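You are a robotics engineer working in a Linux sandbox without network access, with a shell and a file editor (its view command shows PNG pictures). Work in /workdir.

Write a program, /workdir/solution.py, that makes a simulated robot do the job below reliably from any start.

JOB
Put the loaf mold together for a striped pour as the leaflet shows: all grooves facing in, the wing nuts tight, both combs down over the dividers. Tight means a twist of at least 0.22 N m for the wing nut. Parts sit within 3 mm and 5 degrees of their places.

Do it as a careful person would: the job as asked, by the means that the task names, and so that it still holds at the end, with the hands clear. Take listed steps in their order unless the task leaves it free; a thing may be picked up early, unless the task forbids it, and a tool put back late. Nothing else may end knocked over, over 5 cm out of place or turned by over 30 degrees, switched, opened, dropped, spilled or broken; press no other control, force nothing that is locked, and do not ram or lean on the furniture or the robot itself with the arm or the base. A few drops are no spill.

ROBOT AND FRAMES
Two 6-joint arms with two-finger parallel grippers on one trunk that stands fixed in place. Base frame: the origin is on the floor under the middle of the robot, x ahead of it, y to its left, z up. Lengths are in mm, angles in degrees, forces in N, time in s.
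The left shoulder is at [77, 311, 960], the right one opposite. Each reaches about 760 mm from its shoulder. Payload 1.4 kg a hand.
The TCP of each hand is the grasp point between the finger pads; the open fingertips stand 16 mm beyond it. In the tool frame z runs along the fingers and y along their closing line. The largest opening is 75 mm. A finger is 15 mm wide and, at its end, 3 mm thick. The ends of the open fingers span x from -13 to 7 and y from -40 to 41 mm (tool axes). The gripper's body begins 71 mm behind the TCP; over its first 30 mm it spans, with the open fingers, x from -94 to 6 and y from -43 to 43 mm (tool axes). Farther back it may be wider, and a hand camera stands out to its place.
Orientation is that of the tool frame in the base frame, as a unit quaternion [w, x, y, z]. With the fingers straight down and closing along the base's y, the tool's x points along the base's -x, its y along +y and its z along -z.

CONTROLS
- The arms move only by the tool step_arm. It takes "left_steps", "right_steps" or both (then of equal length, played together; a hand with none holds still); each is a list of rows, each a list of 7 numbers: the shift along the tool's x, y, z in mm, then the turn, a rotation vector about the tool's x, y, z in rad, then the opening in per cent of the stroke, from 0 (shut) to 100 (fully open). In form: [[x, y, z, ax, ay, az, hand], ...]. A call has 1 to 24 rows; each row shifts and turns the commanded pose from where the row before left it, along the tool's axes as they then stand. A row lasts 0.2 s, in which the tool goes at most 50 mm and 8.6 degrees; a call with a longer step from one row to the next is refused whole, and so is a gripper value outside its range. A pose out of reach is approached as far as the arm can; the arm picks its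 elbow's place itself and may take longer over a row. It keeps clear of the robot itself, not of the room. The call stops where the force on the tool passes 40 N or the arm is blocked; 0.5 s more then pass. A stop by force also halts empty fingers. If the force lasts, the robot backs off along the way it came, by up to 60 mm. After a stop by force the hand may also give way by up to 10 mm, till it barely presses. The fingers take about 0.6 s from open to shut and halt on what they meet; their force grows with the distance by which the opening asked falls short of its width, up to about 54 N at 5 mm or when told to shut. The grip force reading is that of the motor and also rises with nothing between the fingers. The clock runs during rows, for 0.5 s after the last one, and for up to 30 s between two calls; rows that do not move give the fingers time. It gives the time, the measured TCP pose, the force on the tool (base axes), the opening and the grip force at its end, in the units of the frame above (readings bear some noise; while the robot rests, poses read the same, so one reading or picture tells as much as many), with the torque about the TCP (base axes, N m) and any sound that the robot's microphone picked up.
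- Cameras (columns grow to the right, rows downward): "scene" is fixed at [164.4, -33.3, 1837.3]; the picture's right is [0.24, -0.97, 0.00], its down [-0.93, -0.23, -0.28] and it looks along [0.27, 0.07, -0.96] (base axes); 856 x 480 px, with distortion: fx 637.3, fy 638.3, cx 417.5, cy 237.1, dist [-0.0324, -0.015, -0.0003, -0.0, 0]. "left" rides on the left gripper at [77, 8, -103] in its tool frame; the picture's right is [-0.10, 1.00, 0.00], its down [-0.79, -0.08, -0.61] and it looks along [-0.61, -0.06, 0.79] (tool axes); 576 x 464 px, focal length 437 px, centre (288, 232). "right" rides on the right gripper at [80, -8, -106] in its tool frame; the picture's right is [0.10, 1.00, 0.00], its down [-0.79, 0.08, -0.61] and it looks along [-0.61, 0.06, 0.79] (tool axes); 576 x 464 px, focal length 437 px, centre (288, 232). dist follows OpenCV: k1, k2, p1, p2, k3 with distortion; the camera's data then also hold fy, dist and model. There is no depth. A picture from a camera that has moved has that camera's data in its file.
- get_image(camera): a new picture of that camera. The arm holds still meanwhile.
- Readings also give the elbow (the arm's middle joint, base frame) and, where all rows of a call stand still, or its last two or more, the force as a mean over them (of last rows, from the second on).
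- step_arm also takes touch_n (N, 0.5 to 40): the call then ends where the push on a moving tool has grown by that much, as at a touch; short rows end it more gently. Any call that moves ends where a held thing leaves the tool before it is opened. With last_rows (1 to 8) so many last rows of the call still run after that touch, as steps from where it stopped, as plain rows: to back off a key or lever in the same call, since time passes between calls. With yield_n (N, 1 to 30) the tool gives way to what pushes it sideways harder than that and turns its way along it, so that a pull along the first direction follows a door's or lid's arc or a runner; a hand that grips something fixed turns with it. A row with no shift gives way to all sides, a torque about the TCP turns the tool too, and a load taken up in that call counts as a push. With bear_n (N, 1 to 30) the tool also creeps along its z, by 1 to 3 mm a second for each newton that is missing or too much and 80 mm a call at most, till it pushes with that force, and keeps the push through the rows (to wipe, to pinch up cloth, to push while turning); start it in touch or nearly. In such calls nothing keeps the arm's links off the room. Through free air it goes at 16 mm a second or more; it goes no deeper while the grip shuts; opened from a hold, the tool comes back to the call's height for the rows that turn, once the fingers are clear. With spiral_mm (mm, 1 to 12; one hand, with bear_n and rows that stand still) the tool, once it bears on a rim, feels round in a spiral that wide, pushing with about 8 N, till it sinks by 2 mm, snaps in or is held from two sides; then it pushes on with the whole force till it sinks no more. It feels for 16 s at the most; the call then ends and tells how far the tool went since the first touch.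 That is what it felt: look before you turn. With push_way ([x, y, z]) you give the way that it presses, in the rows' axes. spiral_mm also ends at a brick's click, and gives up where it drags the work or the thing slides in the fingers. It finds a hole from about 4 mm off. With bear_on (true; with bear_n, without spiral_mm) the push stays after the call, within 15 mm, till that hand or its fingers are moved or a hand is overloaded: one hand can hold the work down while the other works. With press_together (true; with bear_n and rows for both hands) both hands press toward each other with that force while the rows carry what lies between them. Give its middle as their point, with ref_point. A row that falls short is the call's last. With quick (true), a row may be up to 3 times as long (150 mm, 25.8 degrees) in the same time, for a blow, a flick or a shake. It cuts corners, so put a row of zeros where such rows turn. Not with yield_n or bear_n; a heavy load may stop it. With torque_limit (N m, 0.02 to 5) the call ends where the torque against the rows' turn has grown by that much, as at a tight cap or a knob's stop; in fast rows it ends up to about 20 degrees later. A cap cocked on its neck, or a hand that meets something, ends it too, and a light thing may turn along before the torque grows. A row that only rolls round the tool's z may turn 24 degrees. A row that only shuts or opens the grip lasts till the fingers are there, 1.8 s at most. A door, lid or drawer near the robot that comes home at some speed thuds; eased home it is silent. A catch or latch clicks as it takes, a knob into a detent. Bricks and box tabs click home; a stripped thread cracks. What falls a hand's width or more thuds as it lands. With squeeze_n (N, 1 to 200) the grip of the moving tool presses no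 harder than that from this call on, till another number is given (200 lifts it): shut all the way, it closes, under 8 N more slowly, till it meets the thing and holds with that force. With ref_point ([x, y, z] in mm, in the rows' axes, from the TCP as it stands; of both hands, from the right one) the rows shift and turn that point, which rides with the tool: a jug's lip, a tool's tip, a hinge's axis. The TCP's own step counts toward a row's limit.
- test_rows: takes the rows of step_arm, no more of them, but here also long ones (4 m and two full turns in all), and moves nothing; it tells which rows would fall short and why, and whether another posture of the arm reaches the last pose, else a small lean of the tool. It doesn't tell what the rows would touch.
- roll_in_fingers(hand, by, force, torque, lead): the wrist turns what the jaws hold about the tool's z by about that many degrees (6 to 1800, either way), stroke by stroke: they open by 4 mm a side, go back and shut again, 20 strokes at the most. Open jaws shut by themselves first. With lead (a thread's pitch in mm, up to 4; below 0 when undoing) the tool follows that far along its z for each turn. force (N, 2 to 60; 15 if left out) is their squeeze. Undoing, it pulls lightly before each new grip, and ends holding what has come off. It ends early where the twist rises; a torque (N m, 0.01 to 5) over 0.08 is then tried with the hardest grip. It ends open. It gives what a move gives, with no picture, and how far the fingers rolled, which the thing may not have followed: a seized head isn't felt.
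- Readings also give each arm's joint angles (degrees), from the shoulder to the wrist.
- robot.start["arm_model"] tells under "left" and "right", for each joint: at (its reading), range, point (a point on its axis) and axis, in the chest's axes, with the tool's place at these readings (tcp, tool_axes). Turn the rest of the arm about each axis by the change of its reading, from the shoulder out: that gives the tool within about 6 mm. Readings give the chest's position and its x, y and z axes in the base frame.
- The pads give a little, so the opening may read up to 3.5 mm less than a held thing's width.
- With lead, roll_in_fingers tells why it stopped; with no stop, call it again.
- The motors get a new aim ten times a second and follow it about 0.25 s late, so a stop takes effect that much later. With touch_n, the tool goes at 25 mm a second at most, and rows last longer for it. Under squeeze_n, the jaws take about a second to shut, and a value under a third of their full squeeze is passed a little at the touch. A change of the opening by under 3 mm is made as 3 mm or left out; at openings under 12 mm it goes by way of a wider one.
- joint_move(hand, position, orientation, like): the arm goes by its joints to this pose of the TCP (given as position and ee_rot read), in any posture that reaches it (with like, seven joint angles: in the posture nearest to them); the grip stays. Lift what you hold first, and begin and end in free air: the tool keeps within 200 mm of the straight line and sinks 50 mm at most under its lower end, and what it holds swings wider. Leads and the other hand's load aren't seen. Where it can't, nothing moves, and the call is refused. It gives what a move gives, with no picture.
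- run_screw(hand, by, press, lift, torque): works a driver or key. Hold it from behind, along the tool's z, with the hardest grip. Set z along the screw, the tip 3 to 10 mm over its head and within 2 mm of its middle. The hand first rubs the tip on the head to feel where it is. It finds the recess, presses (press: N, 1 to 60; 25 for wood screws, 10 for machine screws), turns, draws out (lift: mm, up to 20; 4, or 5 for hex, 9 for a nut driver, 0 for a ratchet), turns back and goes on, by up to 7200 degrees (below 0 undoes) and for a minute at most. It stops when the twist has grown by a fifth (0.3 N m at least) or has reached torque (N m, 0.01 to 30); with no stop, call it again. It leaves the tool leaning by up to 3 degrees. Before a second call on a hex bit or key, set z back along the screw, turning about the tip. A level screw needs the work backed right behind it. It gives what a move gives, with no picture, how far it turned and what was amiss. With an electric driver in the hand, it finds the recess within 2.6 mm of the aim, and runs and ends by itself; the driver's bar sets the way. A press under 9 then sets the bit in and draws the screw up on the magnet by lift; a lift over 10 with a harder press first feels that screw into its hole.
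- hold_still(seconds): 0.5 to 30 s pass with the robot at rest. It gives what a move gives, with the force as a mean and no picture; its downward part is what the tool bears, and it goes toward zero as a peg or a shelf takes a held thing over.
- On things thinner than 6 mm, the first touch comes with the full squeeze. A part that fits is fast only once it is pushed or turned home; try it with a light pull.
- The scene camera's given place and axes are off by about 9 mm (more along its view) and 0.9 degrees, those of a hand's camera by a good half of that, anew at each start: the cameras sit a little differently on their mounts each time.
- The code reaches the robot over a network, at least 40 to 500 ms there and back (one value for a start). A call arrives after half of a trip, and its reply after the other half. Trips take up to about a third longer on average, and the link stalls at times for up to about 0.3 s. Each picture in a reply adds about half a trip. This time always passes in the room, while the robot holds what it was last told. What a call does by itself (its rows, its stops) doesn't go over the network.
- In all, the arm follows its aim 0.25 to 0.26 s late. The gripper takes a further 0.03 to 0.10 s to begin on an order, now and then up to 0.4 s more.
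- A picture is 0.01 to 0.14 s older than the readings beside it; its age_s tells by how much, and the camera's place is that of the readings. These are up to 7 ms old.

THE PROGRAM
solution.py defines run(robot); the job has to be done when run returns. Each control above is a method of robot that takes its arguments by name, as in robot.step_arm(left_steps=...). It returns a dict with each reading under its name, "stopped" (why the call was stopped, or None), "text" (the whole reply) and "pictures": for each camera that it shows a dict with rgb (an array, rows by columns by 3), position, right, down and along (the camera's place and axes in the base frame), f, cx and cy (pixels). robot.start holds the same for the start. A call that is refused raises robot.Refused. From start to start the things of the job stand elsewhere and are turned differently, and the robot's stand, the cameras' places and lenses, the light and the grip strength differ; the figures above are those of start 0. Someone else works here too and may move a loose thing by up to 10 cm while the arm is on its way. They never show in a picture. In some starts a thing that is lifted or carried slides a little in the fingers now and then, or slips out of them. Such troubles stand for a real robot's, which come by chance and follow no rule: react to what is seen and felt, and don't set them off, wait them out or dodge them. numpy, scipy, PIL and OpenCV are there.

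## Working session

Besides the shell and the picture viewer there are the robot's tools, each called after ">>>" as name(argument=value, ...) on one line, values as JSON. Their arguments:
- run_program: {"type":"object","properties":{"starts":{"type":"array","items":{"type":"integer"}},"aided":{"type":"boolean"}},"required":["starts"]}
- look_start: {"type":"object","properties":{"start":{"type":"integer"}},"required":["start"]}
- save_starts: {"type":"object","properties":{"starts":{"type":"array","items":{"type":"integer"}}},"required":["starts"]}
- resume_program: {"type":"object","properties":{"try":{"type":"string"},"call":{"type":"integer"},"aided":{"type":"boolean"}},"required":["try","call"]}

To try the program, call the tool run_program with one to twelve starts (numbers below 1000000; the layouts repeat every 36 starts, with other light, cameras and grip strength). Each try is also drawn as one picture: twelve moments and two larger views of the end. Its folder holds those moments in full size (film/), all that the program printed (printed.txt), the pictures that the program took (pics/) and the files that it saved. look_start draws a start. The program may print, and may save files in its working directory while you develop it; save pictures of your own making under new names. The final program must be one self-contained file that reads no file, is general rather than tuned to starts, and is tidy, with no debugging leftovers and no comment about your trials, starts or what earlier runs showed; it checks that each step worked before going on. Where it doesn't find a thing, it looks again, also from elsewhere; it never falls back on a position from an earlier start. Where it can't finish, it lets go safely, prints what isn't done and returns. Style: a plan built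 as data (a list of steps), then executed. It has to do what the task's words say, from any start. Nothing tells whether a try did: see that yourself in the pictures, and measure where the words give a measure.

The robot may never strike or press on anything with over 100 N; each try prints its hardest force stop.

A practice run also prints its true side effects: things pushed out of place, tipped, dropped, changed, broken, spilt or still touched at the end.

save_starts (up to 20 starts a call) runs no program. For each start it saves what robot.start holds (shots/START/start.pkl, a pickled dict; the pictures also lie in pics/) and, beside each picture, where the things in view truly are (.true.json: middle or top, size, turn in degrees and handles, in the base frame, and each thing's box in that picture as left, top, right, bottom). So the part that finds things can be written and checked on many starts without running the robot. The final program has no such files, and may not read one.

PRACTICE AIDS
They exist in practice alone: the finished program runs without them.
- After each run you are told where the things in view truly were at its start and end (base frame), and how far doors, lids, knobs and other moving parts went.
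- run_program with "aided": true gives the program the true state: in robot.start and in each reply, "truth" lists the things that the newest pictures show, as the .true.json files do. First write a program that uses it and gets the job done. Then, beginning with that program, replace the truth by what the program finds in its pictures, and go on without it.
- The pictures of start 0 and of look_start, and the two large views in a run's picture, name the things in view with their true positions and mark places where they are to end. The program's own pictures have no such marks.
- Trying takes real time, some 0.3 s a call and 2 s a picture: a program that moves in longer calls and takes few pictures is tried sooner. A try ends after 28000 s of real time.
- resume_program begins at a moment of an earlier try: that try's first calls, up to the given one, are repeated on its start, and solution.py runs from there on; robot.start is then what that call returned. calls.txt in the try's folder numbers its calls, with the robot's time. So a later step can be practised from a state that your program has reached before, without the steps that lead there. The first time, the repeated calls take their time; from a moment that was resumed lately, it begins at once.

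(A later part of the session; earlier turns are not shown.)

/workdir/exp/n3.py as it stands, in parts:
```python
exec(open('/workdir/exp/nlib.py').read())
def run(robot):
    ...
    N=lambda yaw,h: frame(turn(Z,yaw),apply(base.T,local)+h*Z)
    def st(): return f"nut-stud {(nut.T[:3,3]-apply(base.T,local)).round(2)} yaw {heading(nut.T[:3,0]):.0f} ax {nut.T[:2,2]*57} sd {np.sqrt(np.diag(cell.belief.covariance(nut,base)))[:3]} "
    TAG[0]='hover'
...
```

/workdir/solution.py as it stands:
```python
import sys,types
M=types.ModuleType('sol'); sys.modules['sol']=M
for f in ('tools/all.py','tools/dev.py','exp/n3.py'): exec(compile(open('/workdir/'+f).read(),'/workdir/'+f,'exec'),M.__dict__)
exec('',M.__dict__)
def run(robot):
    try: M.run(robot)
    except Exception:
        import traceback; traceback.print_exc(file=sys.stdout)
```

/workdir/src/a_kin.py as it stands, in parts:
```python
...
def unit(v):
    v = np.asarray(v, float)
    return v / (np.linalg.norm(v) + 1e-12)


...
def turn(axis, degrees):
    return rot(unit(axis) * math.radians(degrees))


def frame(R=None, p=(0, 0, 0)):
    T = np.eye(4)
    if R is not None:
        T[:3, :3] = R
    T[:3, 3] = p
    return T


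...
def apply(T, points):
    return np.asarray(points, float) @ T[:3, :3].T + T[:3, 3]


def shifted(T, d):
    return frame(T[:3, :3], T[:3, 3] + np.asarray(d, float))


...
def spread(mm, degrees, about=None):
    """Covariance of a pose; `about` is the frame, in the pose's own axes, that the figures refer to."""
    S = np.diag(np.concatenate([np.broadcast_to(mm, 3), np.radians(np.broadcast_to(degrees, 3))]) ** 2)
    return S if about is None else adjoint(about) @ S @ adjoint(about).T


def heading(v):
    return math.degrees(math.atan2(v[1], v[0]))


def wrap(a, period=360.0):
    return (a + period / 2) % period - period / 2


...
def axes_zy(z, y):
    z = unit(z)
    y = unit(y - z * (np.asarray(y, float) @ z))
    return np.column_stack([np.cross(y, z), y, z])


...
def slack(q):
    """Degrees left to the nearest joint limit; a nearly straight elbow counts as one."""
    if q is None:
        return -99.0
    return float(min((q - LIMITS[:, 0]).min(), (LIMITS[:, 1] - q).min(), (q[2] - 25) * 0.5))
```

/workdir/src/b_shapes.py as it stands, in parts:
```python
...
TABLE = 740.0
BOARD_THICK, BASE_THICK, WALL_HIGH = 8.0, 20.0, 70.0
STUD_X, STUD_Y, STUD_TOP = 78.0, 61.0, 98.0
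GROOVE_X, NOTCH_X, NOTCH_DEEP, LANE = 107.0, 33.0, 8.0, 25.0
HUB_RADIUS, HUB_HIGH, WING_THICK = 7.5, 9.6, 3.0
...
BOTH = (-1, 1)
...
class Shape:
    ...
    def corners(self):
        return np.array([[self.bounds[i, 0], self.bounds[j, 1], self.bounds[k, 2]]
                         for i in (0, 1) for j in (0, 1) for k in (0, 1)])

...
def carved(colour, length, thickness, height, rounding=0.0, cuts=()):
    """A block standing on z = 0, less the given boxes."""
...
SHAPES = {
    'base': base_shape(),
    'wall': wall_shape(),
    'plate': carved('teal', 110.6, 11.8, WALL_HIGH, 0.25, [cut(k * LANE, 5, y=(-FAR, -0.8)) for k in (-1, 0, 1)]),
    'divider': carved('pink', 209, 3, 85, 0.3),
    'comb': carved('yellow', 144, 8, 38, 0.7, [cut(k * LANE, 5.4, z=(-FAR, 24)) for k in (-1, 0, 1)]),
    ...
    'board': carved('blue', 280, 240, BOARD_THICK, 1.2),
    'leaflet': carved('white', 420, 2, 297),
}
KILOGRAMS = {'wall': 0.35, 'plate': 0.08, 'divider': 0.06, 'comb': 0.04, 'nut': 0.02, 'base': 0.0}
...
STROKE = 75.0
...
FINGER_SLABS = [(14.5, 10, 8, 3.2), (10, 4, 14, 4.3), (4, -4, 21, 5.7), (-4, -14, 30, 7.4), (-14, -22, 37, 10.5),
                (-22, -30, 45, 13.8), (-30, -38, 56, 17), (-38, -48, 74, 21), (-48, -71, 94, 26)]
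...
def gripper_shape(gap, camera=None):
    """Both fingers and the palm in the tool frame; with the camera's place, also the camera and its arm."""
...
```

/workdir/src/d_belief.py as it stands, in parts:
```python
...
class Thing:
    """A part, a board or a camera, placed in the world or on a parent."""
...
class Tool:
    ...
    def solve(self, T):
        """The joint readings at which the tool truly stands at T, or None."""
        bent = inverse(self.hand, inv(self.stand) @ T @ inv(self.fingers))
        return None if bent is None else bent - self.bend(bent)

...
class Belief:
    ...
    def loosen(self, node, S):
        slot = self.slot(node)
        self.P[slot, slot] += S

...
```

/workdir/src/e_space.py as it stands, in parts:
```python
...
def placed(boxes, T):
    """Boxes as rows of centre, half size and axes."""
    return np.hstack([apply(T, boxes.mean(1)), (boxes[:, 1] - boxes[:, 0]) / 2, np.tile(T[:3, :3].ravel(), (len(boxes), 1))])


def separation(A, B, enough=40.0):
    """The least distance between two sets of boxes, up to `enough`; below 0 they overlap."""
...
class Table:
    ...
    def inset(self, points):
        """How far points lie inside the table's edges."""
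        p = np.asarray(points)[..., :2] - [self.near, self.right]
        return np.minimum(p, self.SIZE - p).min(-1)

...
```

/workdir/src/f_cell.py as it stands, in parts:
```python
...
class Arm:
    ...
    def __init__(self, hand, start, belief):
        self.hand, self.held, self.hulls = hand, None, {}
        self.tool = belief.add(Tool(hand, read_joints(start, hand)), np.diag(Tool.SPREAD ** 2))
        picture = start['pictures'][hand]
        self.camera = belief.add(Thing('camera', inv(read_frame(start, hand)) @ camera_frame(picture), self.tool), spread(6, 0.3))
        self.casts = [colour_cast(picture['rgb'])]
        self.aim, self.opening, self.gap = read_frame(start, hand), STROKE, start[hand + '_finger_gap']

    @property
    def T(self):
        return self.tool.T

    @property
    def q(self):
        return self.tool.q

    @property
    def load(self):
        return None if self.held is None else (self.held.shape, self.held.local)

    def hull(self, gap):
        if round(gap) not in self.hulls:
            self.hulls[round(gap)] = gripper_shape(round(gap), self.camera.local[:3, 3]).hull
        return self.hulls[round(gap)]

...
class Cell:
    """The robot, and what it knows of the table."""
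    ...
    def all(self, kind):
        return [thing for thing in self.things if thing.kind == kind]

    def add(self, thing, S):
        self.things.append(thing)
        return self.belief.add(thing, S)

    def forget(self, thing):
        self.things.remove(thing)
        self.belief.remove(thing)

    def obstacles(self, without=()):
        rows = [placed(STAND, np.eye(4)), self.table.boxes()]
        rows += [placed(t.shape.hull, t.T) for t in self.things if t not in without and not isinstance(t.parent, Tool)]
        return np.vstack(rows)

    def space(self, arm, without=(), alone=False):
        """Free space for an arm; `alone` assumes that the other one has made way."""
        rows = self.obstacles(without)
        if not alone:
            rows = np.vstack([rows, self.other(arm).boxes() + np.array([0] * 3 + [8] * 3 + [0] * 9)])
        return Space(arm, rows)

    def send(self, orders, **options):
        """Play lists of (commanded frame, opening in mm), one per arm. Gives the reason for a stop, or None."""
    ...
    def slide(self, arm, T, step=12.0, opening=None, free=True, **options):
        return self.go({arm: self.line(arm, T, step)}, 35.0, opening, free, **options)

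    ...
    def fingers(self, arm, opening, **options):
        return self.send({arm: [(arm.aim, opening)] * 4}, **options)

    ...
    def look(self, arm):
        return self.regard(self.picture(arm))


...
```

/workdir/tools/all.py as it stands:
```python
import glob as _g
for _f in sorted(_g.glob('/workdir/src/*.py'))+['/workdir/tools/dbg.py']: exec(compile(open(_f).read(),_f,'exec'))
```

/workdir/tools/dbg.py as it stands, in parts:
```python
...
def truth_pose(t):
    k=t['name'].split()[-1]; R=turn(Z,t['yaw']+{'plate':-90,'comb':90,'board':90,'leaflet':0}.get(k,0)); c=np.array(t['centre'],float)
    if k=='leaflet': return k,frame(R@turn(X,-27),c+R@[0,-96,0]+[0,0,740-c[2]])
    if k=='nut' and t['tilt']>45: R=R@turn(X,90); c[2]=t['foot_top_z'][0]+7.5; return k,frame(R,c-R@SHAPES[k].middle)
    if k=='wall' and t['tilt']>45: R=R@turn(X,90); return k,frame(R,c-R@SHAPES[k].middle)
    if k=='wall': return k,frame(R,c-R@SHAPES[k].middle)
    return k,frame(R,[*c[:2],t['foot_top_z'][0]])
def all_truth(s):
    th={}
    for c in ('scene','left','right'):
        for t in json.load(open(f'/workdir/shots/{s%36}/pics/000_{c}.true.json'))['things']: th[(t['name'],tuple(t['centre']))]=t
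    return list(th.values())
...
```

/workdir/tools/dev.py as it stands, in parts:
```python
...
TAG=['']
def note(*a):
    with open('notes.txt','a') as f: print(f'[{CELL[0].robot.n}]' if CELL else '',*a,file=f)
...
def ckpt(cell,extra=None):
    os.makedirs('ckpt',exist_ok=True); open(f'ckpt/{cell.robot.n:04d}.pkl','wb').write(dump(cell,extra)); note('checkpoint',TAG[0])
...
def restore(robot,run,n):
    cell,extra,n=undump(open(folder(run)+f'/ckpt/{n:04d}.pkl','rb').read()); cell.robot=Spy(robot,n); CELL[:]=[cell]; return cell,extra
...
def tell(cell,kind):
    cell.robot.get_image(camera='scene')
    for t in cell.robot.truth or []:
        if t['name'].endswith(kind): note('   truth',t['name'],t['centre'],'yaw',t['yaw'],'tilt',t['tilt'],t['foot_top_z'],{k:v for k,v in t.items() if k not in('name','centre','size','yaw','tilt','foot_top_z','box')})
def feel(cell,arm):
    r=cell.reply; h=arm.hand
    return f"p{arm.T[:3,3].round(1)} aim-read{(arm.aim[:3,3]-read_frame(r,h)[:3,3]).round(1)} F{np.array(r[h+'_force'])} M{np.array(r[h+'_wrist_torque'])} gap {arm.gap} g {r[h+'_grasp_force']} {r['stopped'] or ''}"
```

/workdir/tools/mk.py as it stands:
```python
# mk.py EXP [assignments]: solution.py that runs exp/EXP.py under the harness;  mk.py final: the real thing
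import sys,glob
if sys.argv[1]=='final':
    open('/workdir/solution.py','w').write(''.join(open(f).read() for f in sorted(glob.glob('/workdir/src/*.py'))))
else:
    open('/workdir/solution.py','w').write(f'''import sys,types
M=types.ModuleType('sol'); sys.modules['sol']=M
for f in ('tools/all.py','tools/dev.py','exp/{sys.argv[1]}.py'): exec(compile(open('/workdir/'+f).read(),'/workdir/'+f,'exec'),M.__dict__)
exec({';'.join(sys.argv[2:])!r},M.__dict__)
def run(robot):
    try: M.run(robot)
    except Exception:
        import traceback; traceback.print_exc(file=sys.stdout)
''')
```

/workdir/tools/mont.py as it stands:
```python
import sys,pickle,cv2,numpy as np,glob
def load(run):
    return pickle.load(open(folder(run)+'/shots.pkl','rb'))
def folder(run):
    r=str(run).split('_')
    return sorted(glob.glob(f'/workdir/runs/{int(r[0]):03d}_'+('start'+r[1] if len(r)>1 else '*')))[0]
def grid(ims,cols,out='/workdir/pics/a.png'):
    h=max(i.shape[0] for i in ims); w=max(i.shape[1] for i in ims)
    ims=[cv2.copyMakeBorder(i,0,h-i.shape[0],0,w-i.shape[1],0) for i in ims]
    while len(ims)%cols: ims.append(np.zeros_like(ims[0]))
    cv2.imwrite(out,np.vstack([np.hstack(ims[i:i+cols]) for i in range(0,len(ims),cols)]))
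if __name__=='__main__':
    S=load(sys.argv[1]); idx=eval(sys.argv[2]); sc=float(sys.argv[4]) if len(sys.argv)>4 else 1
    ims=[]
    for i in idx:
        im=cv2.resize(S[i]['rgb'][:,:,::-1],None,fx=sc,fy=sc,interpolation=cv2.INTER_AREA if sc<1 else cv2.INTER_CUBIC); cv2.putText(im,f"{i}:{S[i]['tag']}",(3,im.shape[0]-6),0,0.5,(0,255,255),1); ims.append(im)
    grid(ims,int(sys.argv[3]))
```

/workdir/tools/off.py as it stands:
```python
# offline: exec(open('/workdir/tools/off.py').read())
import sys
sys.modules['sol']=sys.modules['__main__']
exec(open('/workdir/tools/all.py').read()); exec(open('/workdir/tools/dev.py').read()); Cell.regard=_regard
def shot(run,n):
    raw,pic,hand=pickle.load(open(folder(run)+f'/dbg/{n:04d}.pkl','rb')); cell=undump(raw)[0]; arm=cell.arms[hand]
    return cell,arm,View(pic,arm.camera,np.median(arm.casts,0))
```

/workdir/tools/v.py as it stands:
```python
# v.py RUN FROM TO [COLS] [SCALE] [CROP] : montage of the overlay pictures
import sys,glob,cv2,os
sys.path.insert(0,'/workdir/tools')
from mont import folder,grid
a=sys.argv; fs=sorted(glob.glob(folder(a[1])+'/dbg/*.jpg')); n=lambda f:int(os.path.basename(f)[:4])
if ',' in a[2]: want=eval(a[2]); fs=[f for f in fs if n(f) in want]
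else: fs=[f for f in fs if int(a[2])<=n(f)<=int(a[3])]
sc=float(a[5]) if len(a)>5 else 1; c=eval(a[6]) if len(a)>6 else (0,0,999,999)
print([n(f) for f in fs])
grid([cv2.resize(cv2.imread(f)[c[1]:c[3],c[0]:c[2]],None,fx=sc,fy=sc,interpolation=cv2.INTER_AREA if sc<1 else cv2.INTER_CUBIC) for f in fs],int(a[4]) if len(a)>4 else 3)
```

View /workdir/pics/a.png

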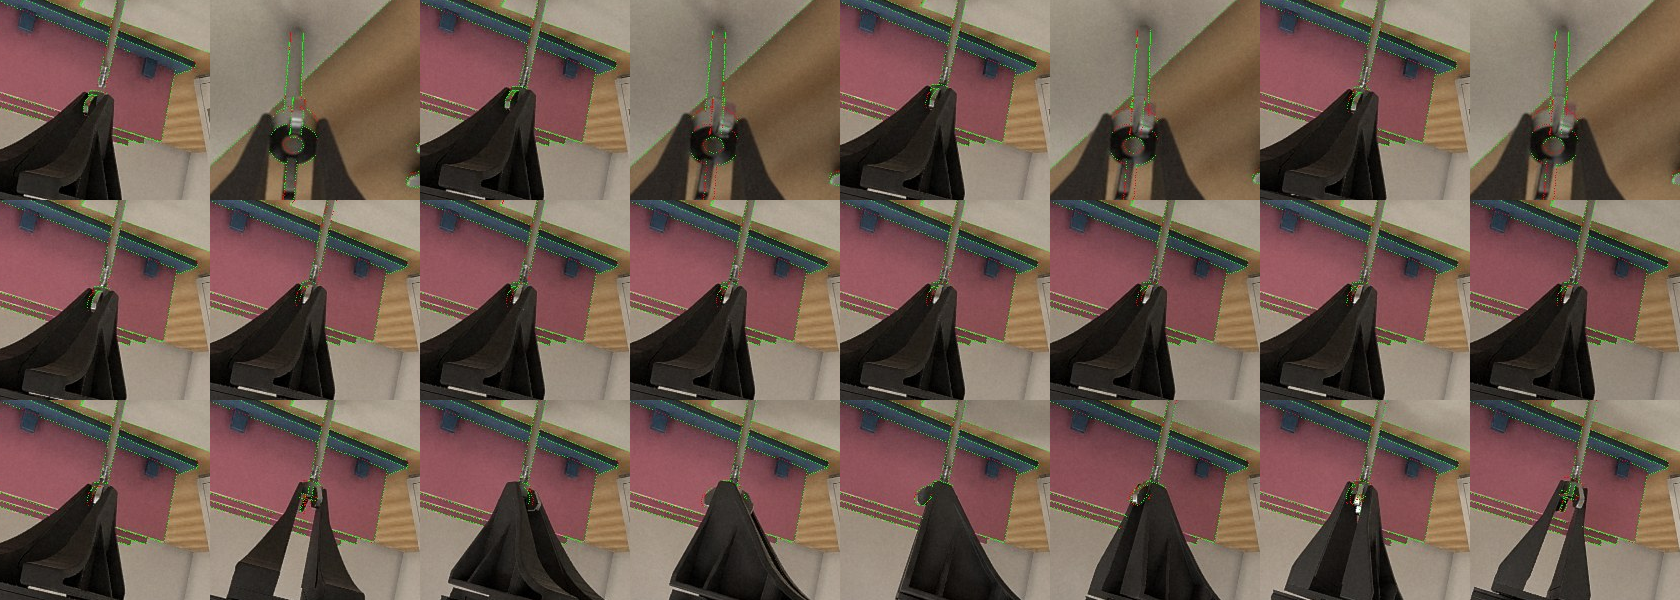

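```bash
cd /workdir; cat > exp/n4.py <<'E'
exec(open('/workdir/exp/nlib.py').read())
def run(robot):
    cell,local=restore(robot,11,88); R=cell.arms['right']; L=cell.arms['left']; nut=R.held; base=cell.all('base')[0]
    def st(): return f"nut-stud {(nut.T[:3,3]-apply(base.T,local)).round(2)} yaw {heading(nut.T[:3,0]):.0f} "
    def seat(yaw,h,dy=10):
        cell.belief.put(nut,inv(base.T)@frame(turn(Z,yaw),apply(base.T,local)+h*Z),base,spread([.1,.1,1],[.3,.3,dy])); R.held=None
    cell.belief.loosen(base,spread([1.5,1.5,.01],[.01,.01,.5]))
    TAG[0]='free'
    cell.fingers(R,46); note(feel(cell,R)); seat(85,-2); cell.look(R); cell.look(L); note(st())
    H=lambda yaw: frame(turn(Z,yaw),nut.T[:3,3])@frame(axes_zy(-Z,Y),[0,0,16])
    sign=1 if abs(wrap(heading(R.T[:3,0])-heading(H(106)[:3,0])))<90 else -1
    off=0 if sign>0 else 180
    tell(cell,'nut')
    for k in range(9):
        TAG[0]=f'back{k}'
        y0=heading(nut.T[:3,0]); y0=305+wrap(y0-305,180) if abs(wrap(y0-305,180))<25 else 305
        cur=heading(R.T[:3,0])-heading(H(off)[:3,0]); cur=200+wrap(cur-200)
        cell.go({R:[R.tool.solve(H(a+off)) for a in np.linspace(cur,y0,28)[1:]]}); cell.look(R); note(st(),feel(cell,R))
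        TAG[0]=f'turn{k}'
        cell.fingers(R,0,squeeze_n=20); note(feel(cell,R))
        cell.go({R:[R.tool.solve(H(a+off)) for a in np.linspace(y0,y0-180,25)[1:]]},free=False,torque_limit=.4); note(feel(cell,R))
        stop=cell.reply['stopped']
        cell.fingers(R,46); seat(heading(R.T[:3,0])-heading(H(off)[:3,0]),(nut.T[2,3]-apply(base.T,local)[2])-.7,25); cell.look(R); cell.look(L); note(st())
        tell(cell,'nut')
        if stop: note(cell.reply['text']); break
    ckpt(cell,local)
E
python tools/mk.py n4
```

```text
(no output)
```

>>> resume_program(try="011_start8", call=88, aided=true)

```text
start 8: the program ran to its end; ended at 233 s after 85 calls; force stops 0; side effects: none; picture: runs/012_start8/film.png
truly, at the start (base frame, mm): mold base middle [439.0, 12.0, 789.0], turned -83.0 degrees; long wall middle [384.0, 439.0, 780.0], turned -164.0 degrees; grooved end plate middle [449.0, 256.0, 783.0], turned -87.0 degrees; long wall middle [381.0, 326.0, 783.0], turned 3.0 degrees; grooved end plate middle [320.0, 250.0, 783.0], turned -87.0 degrees; divider middle [420.0, -210.0, 790.0], turned 0.0 degrees; divider middle [420.0, -250.0, 790.0], turned 0.0 degrees; divider middle [420.0, -290.0, 790.0], turned 0.0 degrees; spacer comb middle [435.0, -347.0, 767.0], turned -90.0 degrees; spacer comb middle [434.0, -392.0, 767.0], turned -90.0 degrees; wing nut middle [272.0, -79.0, 747.0], turned 137.0 degrees; wing nut middle [205.0, -440.0, 747.0], turned -155.0 degrees; wing nut middle [215.0, -221.0, 747.0], turned 67.0 degrees; wing nut middle [309.0, -484.0, 747.0], turned 174.0 degrees; mold wall board middle [382.0, 298.0, 750.0], turned -87.0 degrees; mold divider board middle [395.0, -307.0, 754.0], turned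 -90.0 degrees
truly, at the end (base frame, mm): mold base middle [437.0, 12.0, 789.0], turned -84.0 degrees; long wall middle [384.0, 439.0, 780.0], turned -164.0 degrees; long wall middle [381.0, 326.0, 783.0], turned 3.0 degrees; grooved end plate middle [320.0, 250.0, 783.0], turned -87.0 degrees; divider middle [420.0, -210.0, 790.0], turned 0.0 degrees; divider middle [420.0, -250.0, 790.0], turned 0.0 degrees; divider middle [420.0, -290.0, 790.0], turned 0.0 degrees; spacer comb middle [435.0, -347.0, 767.0], turned -90.0 degrees; wing nut middle [272.0, -79.0, 747.0], turned 137.0 degrees; wing nut middle [205.0, -440.0, 747.0], turned -155.0 degrees; wing nut middle [215.0, -221.0, 747.0], turned 67.0 degrees; wing nut middle [385.0, -72.0, 841.0], turned -37.0 degrees; mold divider board middle [395.0, -307.0, 754.0], turned -90.0 degrees; mold wall board middle [382.0, 298.0, 750.0], turned -87.0 degrees; loaf mold leaflet middle [688.0, -31.0, 873.0], turned -100.0 degrees
```

```bash
cd /workdir; grep -v "747.0" runs/012*/notes.txt; python tools/v.py 12 44 199 8 1 '(190,70,400,270)'
```

```text
[89] p[385.1 -74.4 850. ] aim-read[-0.4 -2.4 -5. ] F[-0.2  0.7  1.1] M[ 0.02 -0.03  0.03] gap 45.6 g 0.0 
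[91] nut-stud [ 0.03 -0.   -2.31] yaw 84 
[92]    truth wing nut [385.0, -72.0, 846.0] yaw 85.0 tilt 0 [836.0, 855.0] {}
[95] nut-stud [ 0.03  0.   -2.37] yaw 84  p[386.3 -73.1 852.9] aim-read[0.  1.1 1. ] F[-1.2 -1.2 -0.1] M[ 0.    0.   -0.04] gap 45.6 g 0.0 
[96] p[386.6 -72.5 854.1] aim-read[-0.3  0.5 -0.2] F[ 0.6 -0.4  0. ] M[-0.03 -0.02  0.  ] gap 13.4 g 16.4 
[97] p[385.9 -70.2 853.2] aim-read[-0.1 -0.6  0.2] F[0.6 0.7 0.7] M[-0.06 -0.05  0.05] gap 13.4 g 16.3 
[100] nut-stud [ 0.05  0.02 -2.65] yaw 106 
[101]    truth wing nut [385.0, -72.0, 845.0] yaw -73.0 tilt 0 [836.0, 855.0] {}
[104] nut-stud [ 0.04  0.03 -2.7 ] yaw 106  p[385.9 -73.7 852.9] aim-read[0.1 1.2 1. ] F[-1.1 -1.5 -1.1] M[ 0.03  0.01 -0.03] gap 46.3 g 0.1 
[105] p[385.8 -72.9 853.4] aim-read[0.2 0.5 0.5] F[ 1.3 -0.2  0.6] M[0.   0.09 0.01] gap 14.1 g 17.8 
[106] p[385.7 -69.9 852.7] aim-read[-1.3  1.3  0.3] F[2.4 0.9 0.8] M[-0.04  0.05  0.03] gap 14.1 g 17.4 
[109] nut-stud [ 0.01 -0.01 -3.06] yaw 113 
[110]    truth wing nut [385.0, -72.0, 845.0] yaw 112.0 tilt 0 [835.0, 854.0] {}
[113] nut-stud [ 0.    0.01 -3.1 ] yaw 112  p[385.4 -73.3 850.1] aim-read[-0.2  1.2  1.6] F[-0.3  0.1  0. ] M[-0.03  0.04  0.01] gap 46.1 g 0.0 
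[114] p[385.7 -72.8 850.9] aim-read[-0.5  0.8  0.8] F[ 0.4 -0.9  0.2] M[-0.01 -0.05 -0.01] gap 14.1 g 16.3 
[115] p[385.3 -70.1 850.2] aim-read[ 0.6 -0.3  2.6] F[-1.2  0.6  0.5] M[ 0.01 -0.02  0.04] gap 14.1 g 16.3 
[118] nut-stud [ 0.05 -0.01 -3.52] yaw 116 
[119]    truth wing nut [385.0, -72.0, 844.0] yaw -64.0 tilt 0 [835.0, 854.0] {}
[122] nut-stud [ 0.03  0.   -3.53] yaw 116  p[386.2 -73.8 850.9] aim-read[-0.3  1.3  1.3] F[0.1 0.3 0.1] M[ 0.    0.01 -0.04] gap 46.1 g 0.1 
[123] p[385.7 -72.8 852.4] aim-read[ 0.2  0.5 -0.2] F[0.  0.1 0.5] M[0.02 0.04 0.02] gap 14.1 g 16.1 
[124] p[385.3 -70.2 851.4] aim-read[ 0.8 -1.1  0.8] F[0.  1.2 0.4] M[ 0.01 -0.02  0.03] gap 14.0 g 17.2 
[127] nut-stud [ 0.06  0.01 -4.05] yaw 123 
[128]    truth wing nut [384.0, -72.0, 844.0] yaw 123.0 tilt 0 [834.0, 853.0] {}
[131] nut-stud [ 0.07  0.04 -4.03] yaw 123  p[386.2 -71.8 849.8] aim-read[-0.2  0.8  1.7] F[-1.2 -1.8 -0.1] M[ 0.04  0.02 -0.04] gap 46.1 g 0.0 
[132] p[385.7 -71.5 850.7] aim-read[0.2 0.6 0.8] F[-0.3 -0.6 -0.7] M[ 0.04 -0.03  0.  ] gap 14.1 g 16.3 
[133] p[385.3 -70.1 849.9] aim-read[ 0.6 -1.3  1.7] F[ 0.5  0.5 -0.2] M[ 0.04 -0.03  0.08] gap 14.1 g 16.3 
[136] nut-stud [ 0.05  0.01 -4.61] yaw 126 
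[137]    truth wing nut [385.0, -72.0, 843.0] yaw -54.0 tilt 0 [834.0, 853.0] {}
[140] nut-stud [ 0.03  0.   -4.71] yaw 126  p[386.5 -71.7 850. ] aim-read[-0.5  0.7  1.2] F[1.1 0.9 0.7] M[-0.03 -0.04 -0.03] gap 46.1 g 0.0 
[141] p[385.8 -71.9 852.5] aim-read[ 0.1  1.  -1.1] F[-0.1 -0.1 -0.3] M[-0.04  0.03  0.  ] gap 14.1 g 17.4 
[142] p[385.2 -70.6 851.4] aim-read[ 0.7 -0.8 -0.3] F[ 1.  -0.3  2.3] M[ 0.   -0.01  0.04] gap 14.1 g 17.5 
[145] nut-stud [ 0.04  0.01 -5.23] yaw 129 
[146]    truth wing nut [385.0, -72.0, 843.0] yaw 130.0 tilt 0 [834.0, 852.0] {}
[149] nut-stud [ 0.01 -0.02 -5.4 ] yaw 129  p[384.9 -73.1 847.9] aim-read[0.2 1.2 1.6] F[2.3 0.5 0.4] M[-0.03  0.01 -0.02] gap 46.1 g 0.0 
[150] p[385.2 -71.3 849.3] aim-read[-0.1 -0.5  0.4] F[ 0.5 -0.5  0.4] M[ 0.   -0.03  0.05] gap 14.1 g 17.9 
[151] p[385.6 -70.8 849. ] aim-read[ 0.2 -0.7  1.6] F[ 2.7  1.  -0.2] M[0.01 0.03 0.02] gap 14.1 g 17.4 
[154] nut-stud [ 0.06  0.   -5.73] yaw 134 
[155]    truth wing nut [385.0, -72.0, 842.0] yaw -47.0 tilt 0 [833.0, 852.0] {}
[158] nut-stud [ 0.05  0.04 -5.67] yaw 133  p[385.7 -70.9 849. ] aim-read[-0.4  0.3  1. ] F[ 0.7  1.3 -0.5] M[-0.04 -0.03 -0.05] gap 46.1 g 0.2 
[159] p[384.7 -71.3 849.3] aim-read[0.6 0.8 0.7] F[-0.5 -1.5 -0.2] M[ 0.03 -0.07  0.03] gap 14.1 g 16.9 
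[160] p[384.9 -70.2 848.9] aim-read[ 1.4 -0.8  1.7] F[-1.5 -0.8  0.2] M[ 0.06 -0.05  0.08] gap 14.1 g 17.2 
[163] nut-stud [ 0.04 -0.03 -6.19] yaw 137 
[164]    truth wing nut [385.0, -72.0, 842.0] yaw 137.0 tilt 0 [833.0, 851.0] {}
[167] nut-stud [ 0.02  0.01 -6.1 ] yaw 137  p[386.9 -72.9 847.5] aim-read[-0.1  0.9  1.6] F[-1.6 -1.3 -0.9] M[ 0.02 -0.02  0.01] gap 46.1 g 0.0 
[168] p[387.3 -71.9 849.1] aim-read[-0.6 -0.1 -0. ] F[-0.1 -0.3  0.2] M[ 0.04 -0.02 -0.01] gap 14.1 g 16.3 
[169] p[383.9 -69.6 848.4] aim-read[ 2.1 -2.2  1.4] F[-0.5 -1.  -0.1] M[ 0.03 -0.05  0.03] gap 14.1 g 16.2 
[172] nut-stud [ 0.02 -0.03 -6.53] yaw 143 
[173]    truth wing nut [385.0, -72.0, 841.0] yaw -37.0 tilt 0 [832.0, 851.0] {}
[173] checkpoint turn8
[90, 91, 95, 99, 100, 104, 108, 109, 113, 117, 118, 122, 126, 127, 131, 135, 136, 140, 144, 145, 149, 153, 154, 158, 162, 163, 167, 171, 172]
```

View /workdir/pics/a.png

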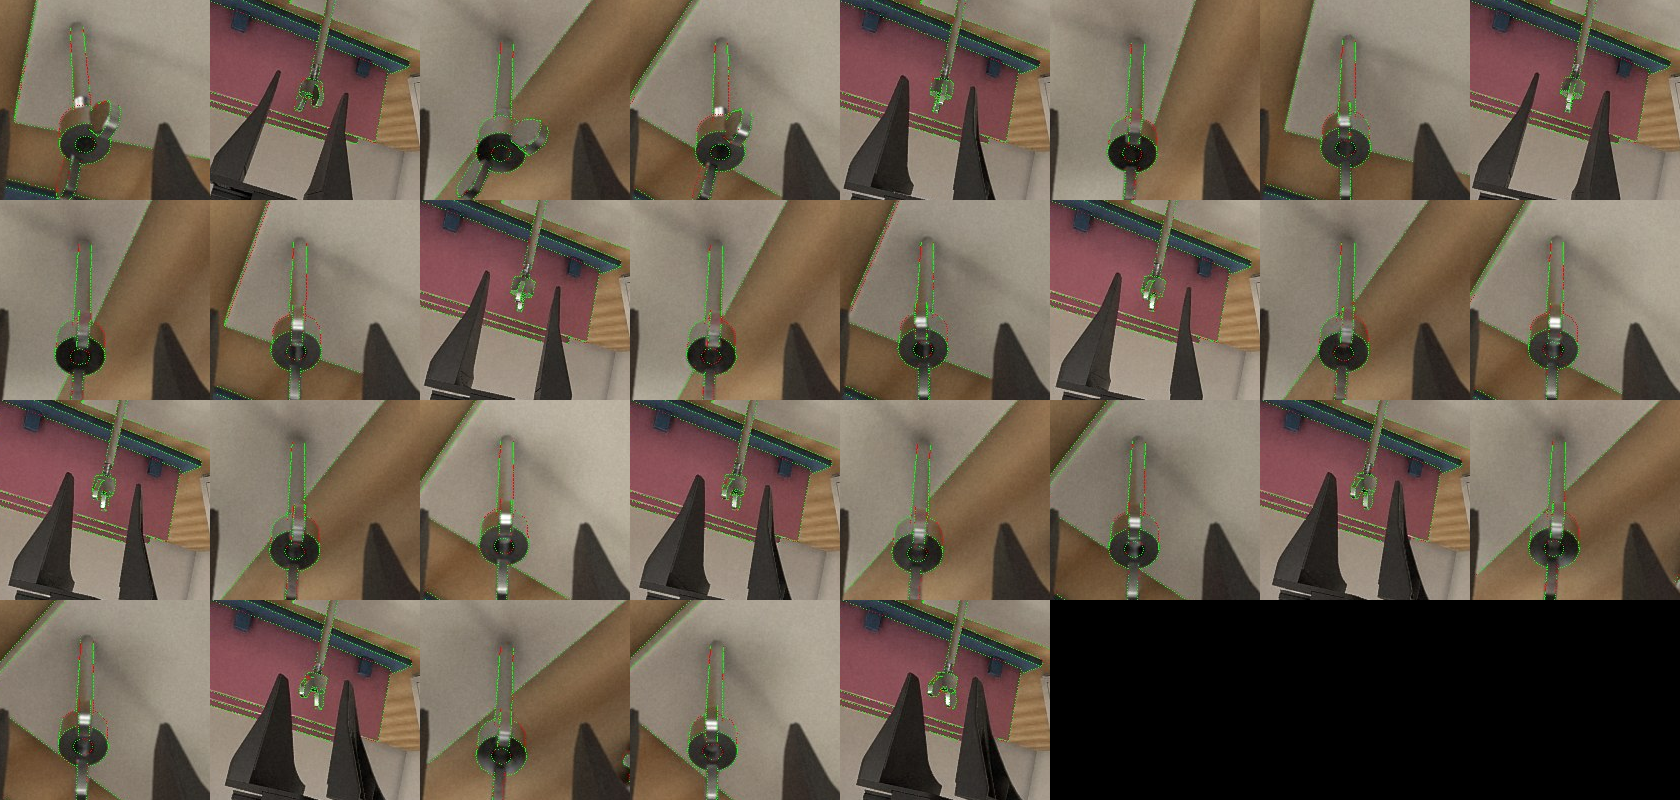

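```bash
cd /workdir
cat > exp/n5.py <<'E'
exec(open('/workdir/exp/nlib.py').read())
def run(robot):
    cell,local=restore(robot,12,173); R=cell.arms['right']; L=cell.arms['left']; base=cell.all('base')[0]; nut=[t for t in cell.all('nut') if t.parent is base][0]
    def st(): return f"nut-stud {(nut.T[:3,3]-apply(base.T,local)).round(2)} yaw {heading(nut.T[:3,0]):.0f} "
    def seat(yaw,h,dy=10):
        cell.belief.put(nut,inv(base.T)@frame(turn(Z,yaw),apply(base.T,local)+h*Z),base,spread([.1,.1,.5],[.3,.3,dy])); R.held=None
    H=lambda yaw: frame(turn(Z,yaw),nut.T[:3,3])@frame(axes_zy(-Z,Y),[0,0,16])
    off=0 if abs(wrap(heading(R.T[:3,0])-heading(H(140)[:3,0])))<90 else 180
    def roll(deg,n,opening,**k):
        A=R.aim; return cell.send({R:[(A@frame(turn(Z,deg*(j+1)/n)),opening) for j in range(n)]},**k)
    for k in range(8):
        TAG[0]=f'back{k}'
        y0=heading(nut.T[:3,0]); y0=305+wrap(y0-305,180) if abs(wrap(y0-305,180))<25 else 305
        cur=heading(R.T[:3,0])-heading(H(off)[:3,0]); cur=200+wrap(cur-200)
        roll(cur-y0,9,46); note('back',feel(cell,R)); cell.slide(R,H(y0+off)); cell.look(R); note(st(),feel(cell,R),cell.reply['t'])
        TAG[0]=f'turn{k}'
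        cell.fingers(R,0,squeeze_n=40)
        for j in range(1 if k<2 else 6):
            stop=roll(180/(1 if k<2 else 6),8 if k<2 else 3,0,torque_limit=.35); note(heading(R.T[:3,0]),feel(cell,R))
            if stop: break
        cell.fingers(R,46); seat(heading(R.T[:3,0])-heading(H(off)[:3,0]),(nut.T[2,3]-apply(base.T,local)[2])-.5,25); cell.look(R); note(st())
        tell(cell,'nut')
        if stop: break
    ckpt(cell,local)
E
python tools/mk.py n5
```

```text
(no output)
```

>>> resume_program(try="012_start8", call=173, aided=true)

```text
start 8: the program ran to its end; ended at 262 s after 25 calls; force stops 0; side effects: none; picture: runs/013_start8/film.png
truly, at the start (base frame, mm): mold base middle [439.0, 12.0, 789.0], turned -83.0 degrees; long wall middle [384.0, 439.0, 780.0], turned -164.0 degrees; grooved end plate middle [449.0, 256.0, 783.0], turned -87.0 degrees; long wall middle [381.0, 326.0, 783.0], turned 3.0 degrees; grooved end plate middle [320.0, 250.0, 783.0], turned -87.0 degrees; divider middle [420.0, -210.0, 790.0], turned 0.0 degrees; divider middle [420.0, -250.0, 790.0], turned 0.0 degrees; divider middle [420.0, -290.0, 790.0], turned 0.0 degrees; spacer comb middle [435.0, -347.0, 767.0], turned -90.0 degrees; spacer comb middle [434.0, -392.0, 767.0], turned -90.0 degrees; wing nut middle [272.0, -79.0, 747.0], turned 137.0 degrees; wing nut middle [205.0, -440.0, 747.0], turned -155.0 degrees; wing nut middle [215.0, -221.0, 747.0], turned 67.0 degrees; wing nut middle [309.0, -484.0, 747.0], turned 174.0 degrees; mold wall board middle [382.0, 298.0, 750.0], turned -87.0 degrees; mold divider board middle [395.0, -307.0, 754.0], turned -90.0 degrees
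truly, at the end (base frame, mm): mold base middle [439.0, 14.0, 789.0], turned -86.0 degrees; long wall middle [384.0, 439.0, 780.0], turned -164.0 degrees; grooved end plate middle [449.0, 256.0, 783.0], turned -87.0 degrees; long wall middle [381.0, 326.0, 783.0], turned 3.0 degrees; grooved end plate middle [320.0, 250.0, 783.0], turned -87.0 degrees; divider middle [420.0, -210.0, 790.0], turned 0.0 degrees; divider middle [420.0, -250.0, 790.0], turned 0.0 degrees; divider middle [420.0, -290.0, 790.0], turned 0.0 degrees; spacer comb middle [435.0, -347.0, 767.0], turned -90.0 degrees; spacer comb middle [434.0, -392.0, 767.0], turned -90.0 degrees; wing nut middle [272.0, -79.0, 747.0], turned 137.0 degrees; wing nut middle [205.0, -440.0, 747.0], turned -155.0 degrees; wing nut middle [215.0, -221.0, 747.0], turned 67.0 degrees; wing nut middle [384.0, -68.0, 840.0], turned -67.0 degrees; mold divider board middle [395.0, -307.0, 754.0], turned -90.0 degrees; mold wall board middle [382.0, 298.0, 750.0], turned -87.0 degrees
```

```bash
cd /workdir; grep -v "747.0" runs/013*/notes.txt
```

```text
[174] back p[386.7 -67.6 849.9] aim-read[ 0.1 -0.9  1.6] F[ 0.3  0.9 -0.6] M[-0.01  0.05  0.01] gap 46.1 g 0.0 
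[176] nut-stud [ 0.03 -0.01 -6.52] yaw 143  p[385.4 -70.9 847.5] aim-read[ 0.8 -0.9  1.3] F[1.  2.2 0.1] M[-0.05  0.04  0.  ] gap 46.1 g 0.0  235.7
[178] 144.199251969777 p[384.8 -70.6 847. ] aim-read[ 1.1 -4.9  0.7] F[-0.8 -0.3  0. ] M[ 0.14 -0.09  0.08] gap 13.9 g 36.2 
[180] nut-stud [ 0.01 -0.02 -7.27] yaw 145 
[181]    truth wing nut [385.0, -72.0, 841.0] yaw 144.0 tilt 0 [832.0, 850.0] {}
[182] back p[386.6 -72.3 848.7] aim-read[0.  0.2 0.8] F[0.4 0.6 0.2] M[-0.06  0.03 -0.01] gap 45.9 g 0.0 
[184] nut-stud [ 0.03  0.02 -7.36] yaw 144  p[384.4 -71.6 847.2] aim-read[-0.2  1.3  1.2] F[-0.6 -1.   0.3] M[ 0.   -0.01 -0.03] gap 45.9 g 0.1  245.5
[186] 145.77266551872145 p[385.6 -70.9 847.5] aim-read[-2.5 -1.8 -0.6] F[1.5 0.  0.2] M[0.   0.1  0.05] gap 13.9 g 35.7 
[188] nut-stud [ 0.04 -0.03 -7.62] yaw 146 
[189]    truth wing nut [384.0, -72.0, 840.0] yaw -34.0 tilt 0 [831.0, 850.0] {}
[190] back p[384.1 -68.5 846.6] aim-read[-0.2 -0.9  2. ] F[ 0.1 -1.5 -0.5] M[ 0.01 -0.01 -0.02] gap 45.9 g 0.1 
[192] nut-stud [ 0.06 -0.02 -7.75] yaw 146  p[382.9 -69.8 846.4] aim-read[ 1.2 -0.6  1.3] F[0.4 0.7 0.1] M[0.   0.02 0.  ] gap 45.9 g 0.1  255.4
[194] -62.93744930228033 p[383.9 -70.1 846.5] aim-read[ 0.7 -0.7  0.3] F[-2.2 -1.4  1. ] M[ 0.15 -0.07  0.09] gap 13.3 g 32.9 
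[195] -85.86946726192744 p[385.  -66.3 846.8] aim-read[0. 0. 0.] F[0.1 1.9 1. ] M[-0.09 -0.2   0.13] gap 13.3 g 33.0 stopped in row 3 (right hand): the torque grew by the amount asked; the commanded pose is now the measured one
[197] nut-stud [ 0.    0.   -8.25] yaw -86 
[198]    truth wing nut [384.0, -68.0, 840.0] yaw -67.0 tilt 0 [831.0, 850.0] {}
[198] checkpoint turn2
```

```bash
cd /workdir
cat > src/g_plan.py <<'E'


# ---------------------------------------------------------------- where the parts belong

class Seat:
    """A part's place on the base. The part starts to engage `entry` mm above it, in the parts of kind `guide`."""

    def __init__(self, name, kind, place, yaws, entry, guide=None):
        self.name, self.kind, self.entry, self.guide = name, kind, entry, guide
        self.poses = [frame(turn(Z, yaw), place) for yaw in yaws]
        self.place = np.array(place, float)


WALL_TOP = BASE_THICK + WALL_HIGH
WALL_SEATS = [Seat(f'long wall {n + 1}', 'wall', (0, j * STUD_Y, BASE_THICK), [90 - 90 * j], STUD_TOP - BASE_THICK)
              for n, j in enumerate(BOTH)]
PLATE_SEATS = [Seat(f'end plate {n + 1}', 'plate', (i * GROOVE_X, 0, BASE_THICK), [-90 * i], WALL_HIGH, 'wall')
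               for n, i in enumerate(BOTH)]
NUT_SEATS = [Seat(f'wing nut {n + 1}', 'nut', (i * STUD_X, j * STUD_Y, STUD_TOP), range(0, 360, 15), 0)
             for n, (i, j) in enumerate([(-1, -1), (1, 1), (-1, 1), (1, -1)])]
DIVIDER_SEATS = [Seat(f'divider {n + 1}', 'divider', (0, k * LANE, BASE_THICK), [0, 180], WALL_HIGH, 'plate')
                 for n, k in enumerate((0, -1, 1))]
COMB_SEATS = [Seat(f'comb {n + 1}', 'comb', (i * NOTCH_X, 0, WALL_TOP - NOTCH_DEEP), [90, -90], 23, 'wall')
              for n, i in enumerate(BOTH)]


# ---------------------------------------------------------------- ways to hold a part

FINGERTIP = np.array([[6.7, 0, 13.6], [-5.1, 0, 13.6], [-8.0, 0, 10.0]])
GRIP_DEPTH = {'wall': 26.0, 'plate': 24.0, 'divider': 22.0, 'comb': 12.0}
WING_TIPS, WING_SPAN = np.array([0, 0, 13.5]), 35.0
LEANS = range(-48, 49, 8)
LIFT = 35.0


def upright(T):
    return T[2, 2] > 0.8


def pinch(point, down, across, lean, depth, pad):
    """The tool frame that has the pad's point `pad` on the line down through `point`, and its tips `depth` below."""
    R = turn(across, lean) @ axes_zy(down, across)
    T = frame(R, point - R @ pad)
    return shifted(T, down * (depth - ((apply(T, FINGERTIP) - point) @ down).max()))


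class Grip:
    """The tool's frame in a part's frame, and the width between the pads."""

    def __init__(self, local, width, cost):
        self.local, self.width, self.cost = local, width, cost
        self.opening = min(STROKE, width + 13)


def grips(kind, T, offsets=(0,)):
    """All ways to take hold of a part that rests at T."""
    thickness, height = np.diff(SHAPES[kind].bounds, axis=0)[0, 1:]
    down = -T[2, :3]
    found = []
    for lean in LEANS:
        for flip in BOTH:
            cost = (lean / 35) ** 2
            if kind == 'nut':
                across = unit(X - down * down[0])
                found.append(Grip(pinch(WING_TIPS, down, flip * across, lean, 9 if upright(T) else 7.2, [0.8, 0, 9]), WING_SPAN, cost))
                continue
            for x in offsets:
                if upright(T):
                    depth = GRIP_DEPTH[kind]
                    local = pinch(np.array([x, 0, height]), -Z, flip * Y, lean, depth, [-0.2 * depth, 0, 13.6 - 0.6 * depth])
                    found.append(Grip(local, thickness, cost + abs(x) / 20))
                else:
                    way, depth = np.sign(down[1]) * Y, thickness - 1.5
                    local = pinch(np.array([x, 0, height / 2]) - way * thickness / 2, way, flip * Z, lean, depth, [-0.1 * depth, 0, 13.6 - 0.5 * depth])
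                    found.append(Grip(local, height, cost + abs(x) / 20))
    own = placed(SHAPES[kind].hull, np.eye(4))
    palm = gripper_shape(STROKE, np.array([80.0, 0, -106])).hull[2 * len(FINGER_SLABS):]
    return [grip for grip in found if separation(placed(palm, grip.local), own) > 4]


def strain(space, T, opening, rise, snug):
    """How awkward it is to have the tool at T and to rise from there; infinite if it cannot be done.

    With `snug`, the fingertips are meant to graze what lies under the part."""
    tool = space.arm.tool
    q = tool.solve(T)
    spare = slack(q)
    if spare > 4:
        top = tool.solve(shifted(T, rise * Z))
        spare = min(spare, slack(top))
    if spare <= 4:
        return math.inf
    room = space.room(q, opening, None, 12) + 3.5 * snug
    if room < 1.5 or space.room(top, opening, None, 12) < 8:
        return math.inf
    return 20 / spare + 6 / room


class Move:
    """One arm takes a part with one grip and brings it to a pose: on the table, or given on the base."""

    def __init__(self, cost, arm, thing, grip, pose, rest=None):
        self.cost, self.arm, self.thing, self.grip, self.pose, self.rest = cost, arm, thing, grip, pose, rest


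def cheapest(moves):
    return min((move for move in moves if move.cost < math.inf), key=lambda move: move.cost, default=None)


class Planner:
    """Finds how a part gets to its seat: at once, or by way of a place where it is set down and taken anew."""

    def __init__(self, cell, thing, seed=0):
        self.cell, self.thing, self.kind = cell, thing, thing.kind
        self.rng = np.random.default_rng(seed)
        self.spaces = {arm: cell.space(arm, [thing], alone=True) for arm in cell.arms.values()}
        self.obstacles = np.vstack([cell.obstacles([thing])] + cell.reserved)
        self.upright_grips = grips(self.kind, np.eye(4))

    def strain_at(self, arm, grip, T, rise=LIFT):
        return strain(self.spaces[arm], T @ grip.local, grip.opening, rise, self.kind == 'nut' or not upright(T))

    def takes(self, T, choice):
        """Moves that only take the part from T."""
        moves = [Move(grip.cost + self.strain_at(arm, grip, T), arm, self.thing, grip, T) for arm in self.spaces for grip in choice]
        return [move for move in moves if move.cost < math.inf]

    def into_seat(self, arm, grip, seat):
        """The easiest of a seat's poses for this grip."""
        base = self.cell.base.T
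        if -grip.local[2, 2] < 0.62:
            return None
        return cheapest(Move((1 + grip.local[2, 2]) * 4 + self.strain_at(arm, grip, base @ pose, seat.entry + 15), arm, self.thing, grip, pose)
                        for pose in seat.poses)

    def direct(self, seat, takes):
        moves = []
        for take in takes:
            move = self.into_seat(take.arm, take.grip, seat)
            if move:
                move.cost += take.cost
                moves.append(move)
        return cheapest(moves)

    def free_place(self):
        """A random upright pose on the table or on a board, and a cost for its nearness to things; or None."""
        table, shape = self.cell.table, SHAPES[self.kind]
        x, y = self.rng.uniform([max(table.near, 230), max(table.right, -520)], [600, 560])
        T = frame(turn(Z, self.rng.uniform(0, 360)), [x, y, TABLE])
        foot = apply(T, shape.corners[::2])
        if table.inset(foot).min() < (25 if self.kind == 'nut' else 8):
            return None
        for board in self.cell.all('board'):
            if (np.abs(apply(inv(board.T), foot)[:, :2]) < board.shape.bounds[1, :2] - 8).all():
                T[2, 3] += BOARD_THICK
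        room = separation(placed(shape.hull + [[0, 0, 3], [0, 0, 0]], shifted(T, 0 * Z)), self.obstacles[self.obstacles[:, 2] + self.obstacles[:, 5] > T[2, 3] + 2], 40)
        return None if room < 14 else (T, 25 / room)

    def set_down(self, take, rest):
        """The cheapest way to leave the part so that it comes to rest upright at that pose."""
        moves = []
        for tip in (0,) if upright(self.thing.T) or self.kind != 'nut' else (-24, -12, 0, 12, 24):
            pose = shifted(rest @ frame(turn(X, tip)), HUB_RADIUS * abs(math.sin(math.radians(tip))) * Z)
            lean = math.degrees(math.acos(min(1, -(pose @ take.grip.local)[2, 2])))
            if lean < 52:
                moves.append(Move(take.cost + (tip / 20) ** 2 + (lean / 40) ** 2 + self.strain_at(take.arm, take.grip, pose), take.arm, self.thing, take.grip, pose, rest))
        return cheapest(moves)

    def by_way_of_table(self, seat, takes, tries=1500):
        """The best move to a free place, from which the part then gets to the seat if one is given."""
        onward = [self.into_seat(arm, grip, seat) for arm in self.spaces for grip in self.upright_grips] if seat else []
        onward = sorted((move for move in onward if move), key=lambda move: move.cost)
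        takes = sorted(takes, key=lambda move: move.cost)
        moves = []
        for _ in range(tries if takes and (onward or not seat) else 0):
            place = self.free_place()
            if place is None:
                continue
            rest, cost = place
            if seat:
                cost += min((move.cost + move.grip.cost + self.strain_at(move.arm, move.grip, rest) for move in onward), default=math.inf)
            else:
                cost += min(np.linalg.norm(rest[:2, 3] - [350, y]) for y in (-200, 200)) / 50
            move = cost < math.inf and cheapest(filter(None, (self.set_down(take, rest) for take in takes)))
            if move:
                move.cost += cost + np.linalg.norm(rest[:2, 3] - self.cell.base.T[:2, 3]) / 400
                moves.append(move)
                if len(moves) == 25:
                    break
        return cheapest(moves)
E
python - <<'E'
def sub(f,a,b):
    s=open(f).read(); assert s.count(a)==1,(f,a,s.count(a)); open(f,'w').write(s.replace(a,b))
sub('/workdir/src/f_cell.py',"""    def add(self, thing, S):""","""    @property
    def base(self):
        return self.all('base')[0]

    def add(self, thing, S):""")
sub('/workdir/src/b_shapes.py',"""    'leaflet': carved('white', 420, 2, 297),
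}""","""    'leaflet': carved('white', 420, 2, 297),
}""")
E
cat > exp/t_plan.py <<'E'
exec(open('/workdir/tools/off.py').read())
def offline_cell(s):
    class R: start=pickle.load(open(f'/workdir/shots/{s}/start.pkl','rb'))
    c=Cell(R)
    for t in all_truth(s):
        k,T=truth_pose(t)
        if k!='leaflet': c.add(Thing(k,T),spread(1,1))
    d=[t for t in all_truth(s) if t['name'].endswith('comb')]
    B=min(c.all('board'),key=lambda t:t.T[1,3]).T
    if B[1,3]<0: c.table.near=round((B[0,3]-201-180)/50)*50+180; c.table.right=round((B[1,3]-330+490)/50)*50-490
    return c
def base_target(c):
    ys=[t.T[1,3] for t in c.all('board')]; y=np.mean(ys) if len(ys)==2 else c.base.T[1,3]
    return frame(turn(Z,90),[max(c.table.near+70,350),y,TABLE])
if __name__=='__main__':
  for s in eval(sys.argv[1]):
    c=offline_cell(s); c.base.local=base_target(c); out=[]; t0=time.time()
    for n in c.all('nut'):
        if separation(placed(n.shape.hull,n.T),placed(c.base.shape.hull,c.base.T))<20: c.forget(n); out.append('(nut in way)')
    for seat in WALL_SEATS+PLATE_SEATS+NUT_SEATS+DIVIDER_SEATS+COMB_SEATS:
        txt=seat.kind[0].upper()
        for n in range(3):
            best=[]
            for th in c.all(seat.kind):
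                if th.parent is None:
                    p=Planner(c,th); tk=p.takes(th.T,grips(th.kind,th.T)); best.append((p,tk))
            if not best: txt+='?'; break
            m=cheapest(filter(None,(p.direct(seat,tk) for p,tk in best)))
            lean=lambda m:round(math.degrees(math.acos(-(m.thing.T@m.grip.local)[2,2])))
            if m: txt+=f'{m.arm.hand[0]}{lean(m)}({m.cost:.0f})'; m.thing.local,m.thing.parent=m.pose,c.base; break
            m=cheapest(filter(None,(p.by_way_of_table(seat,tk) for p,tk in best))) or cheapest(filter(None,(p.by_way_of_table(None,tk) for p,tk in best)))
            if not m: txt+='FAIL'+str([len(tk) for p,tk in best]); th=best[0][0].thing; th.local,th.parent=seat.poses[0],c.base; break
            txt+=f'{m.arm.hand[0]}{lean(m)}({m.cost:.0f})>'; m.thing.local=m.rest
        out.append(txt)
    print(s,c.base.T[:2,3].round(),' '.join(out),f'{time.time()-t0:.0f}s',flush=True)
E
timeout 550 python exp/t_plan.py 'range(0,6)'
```

```text
0 [350.  91.] Wl16(3) Wl16(3) Pl8(3) Pl16(7)>l8(2) Nr16(15)>r16(3) NFAIL[2, 0, 0] NFAIL[0, 0] NFAIL[0] Dr24(3) Dr24(4) Dr24(4) Cr16(4) Cr24(6) 17s
1 [350. -63.] (nut in way) (nut in way) Wl24(4) Wl0(8)>l8(4) Pl40(7) Pl8(6)>l8(3) NFAIL[0, 13] NFAIL[13] N? N? Dr8(3) Dr8(3) Dr8(3) Cr16(4) Cr16(4) 12s
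2 [350. 140.] Wl8(2) Wl8(3) Pl8(2) Pl0(6)>l8(2) NFAIL[0, 0, 0] NFAIL[0, 0] NFAIL[0] N? Dl24(3) Dl32(5) Dr24(4) Cr24(5) Cr40(9) 3s
3 [350.   6.] (nut in way) Wl16(3) Wl8(2) Pl24(3) Pl16(7)>l8(2) Nr40(7) Nr48(10) Nr24(12)>r8(2) N? Dr16(3) Dr16(4) Dr16(3) Cr16(4) Cr16(4) 6s
4 [400.  53.] Wl16(3) WFAIL[5] Pl24(3) Pl24(7)>l8(2) NFAIL[0, 3, 0, 0] NFAIL[3, 0, 0] NFAIL[0, 0] NFAIL[0] Dr24(4) Dr32(5) Dr24(4) Cr24(5) Cr24(5) 13s
5 [350. 127.] (nut in way) Wl16(3) Wl8(3) Pl8(2) Pl16(7)>l0(2) Nr48(9) NFAIL[6, 8] NFAIL[8] N? Dr32(4) Dr32(5) Dr24(5) Cr24(5) Cr40(8) 19s
```

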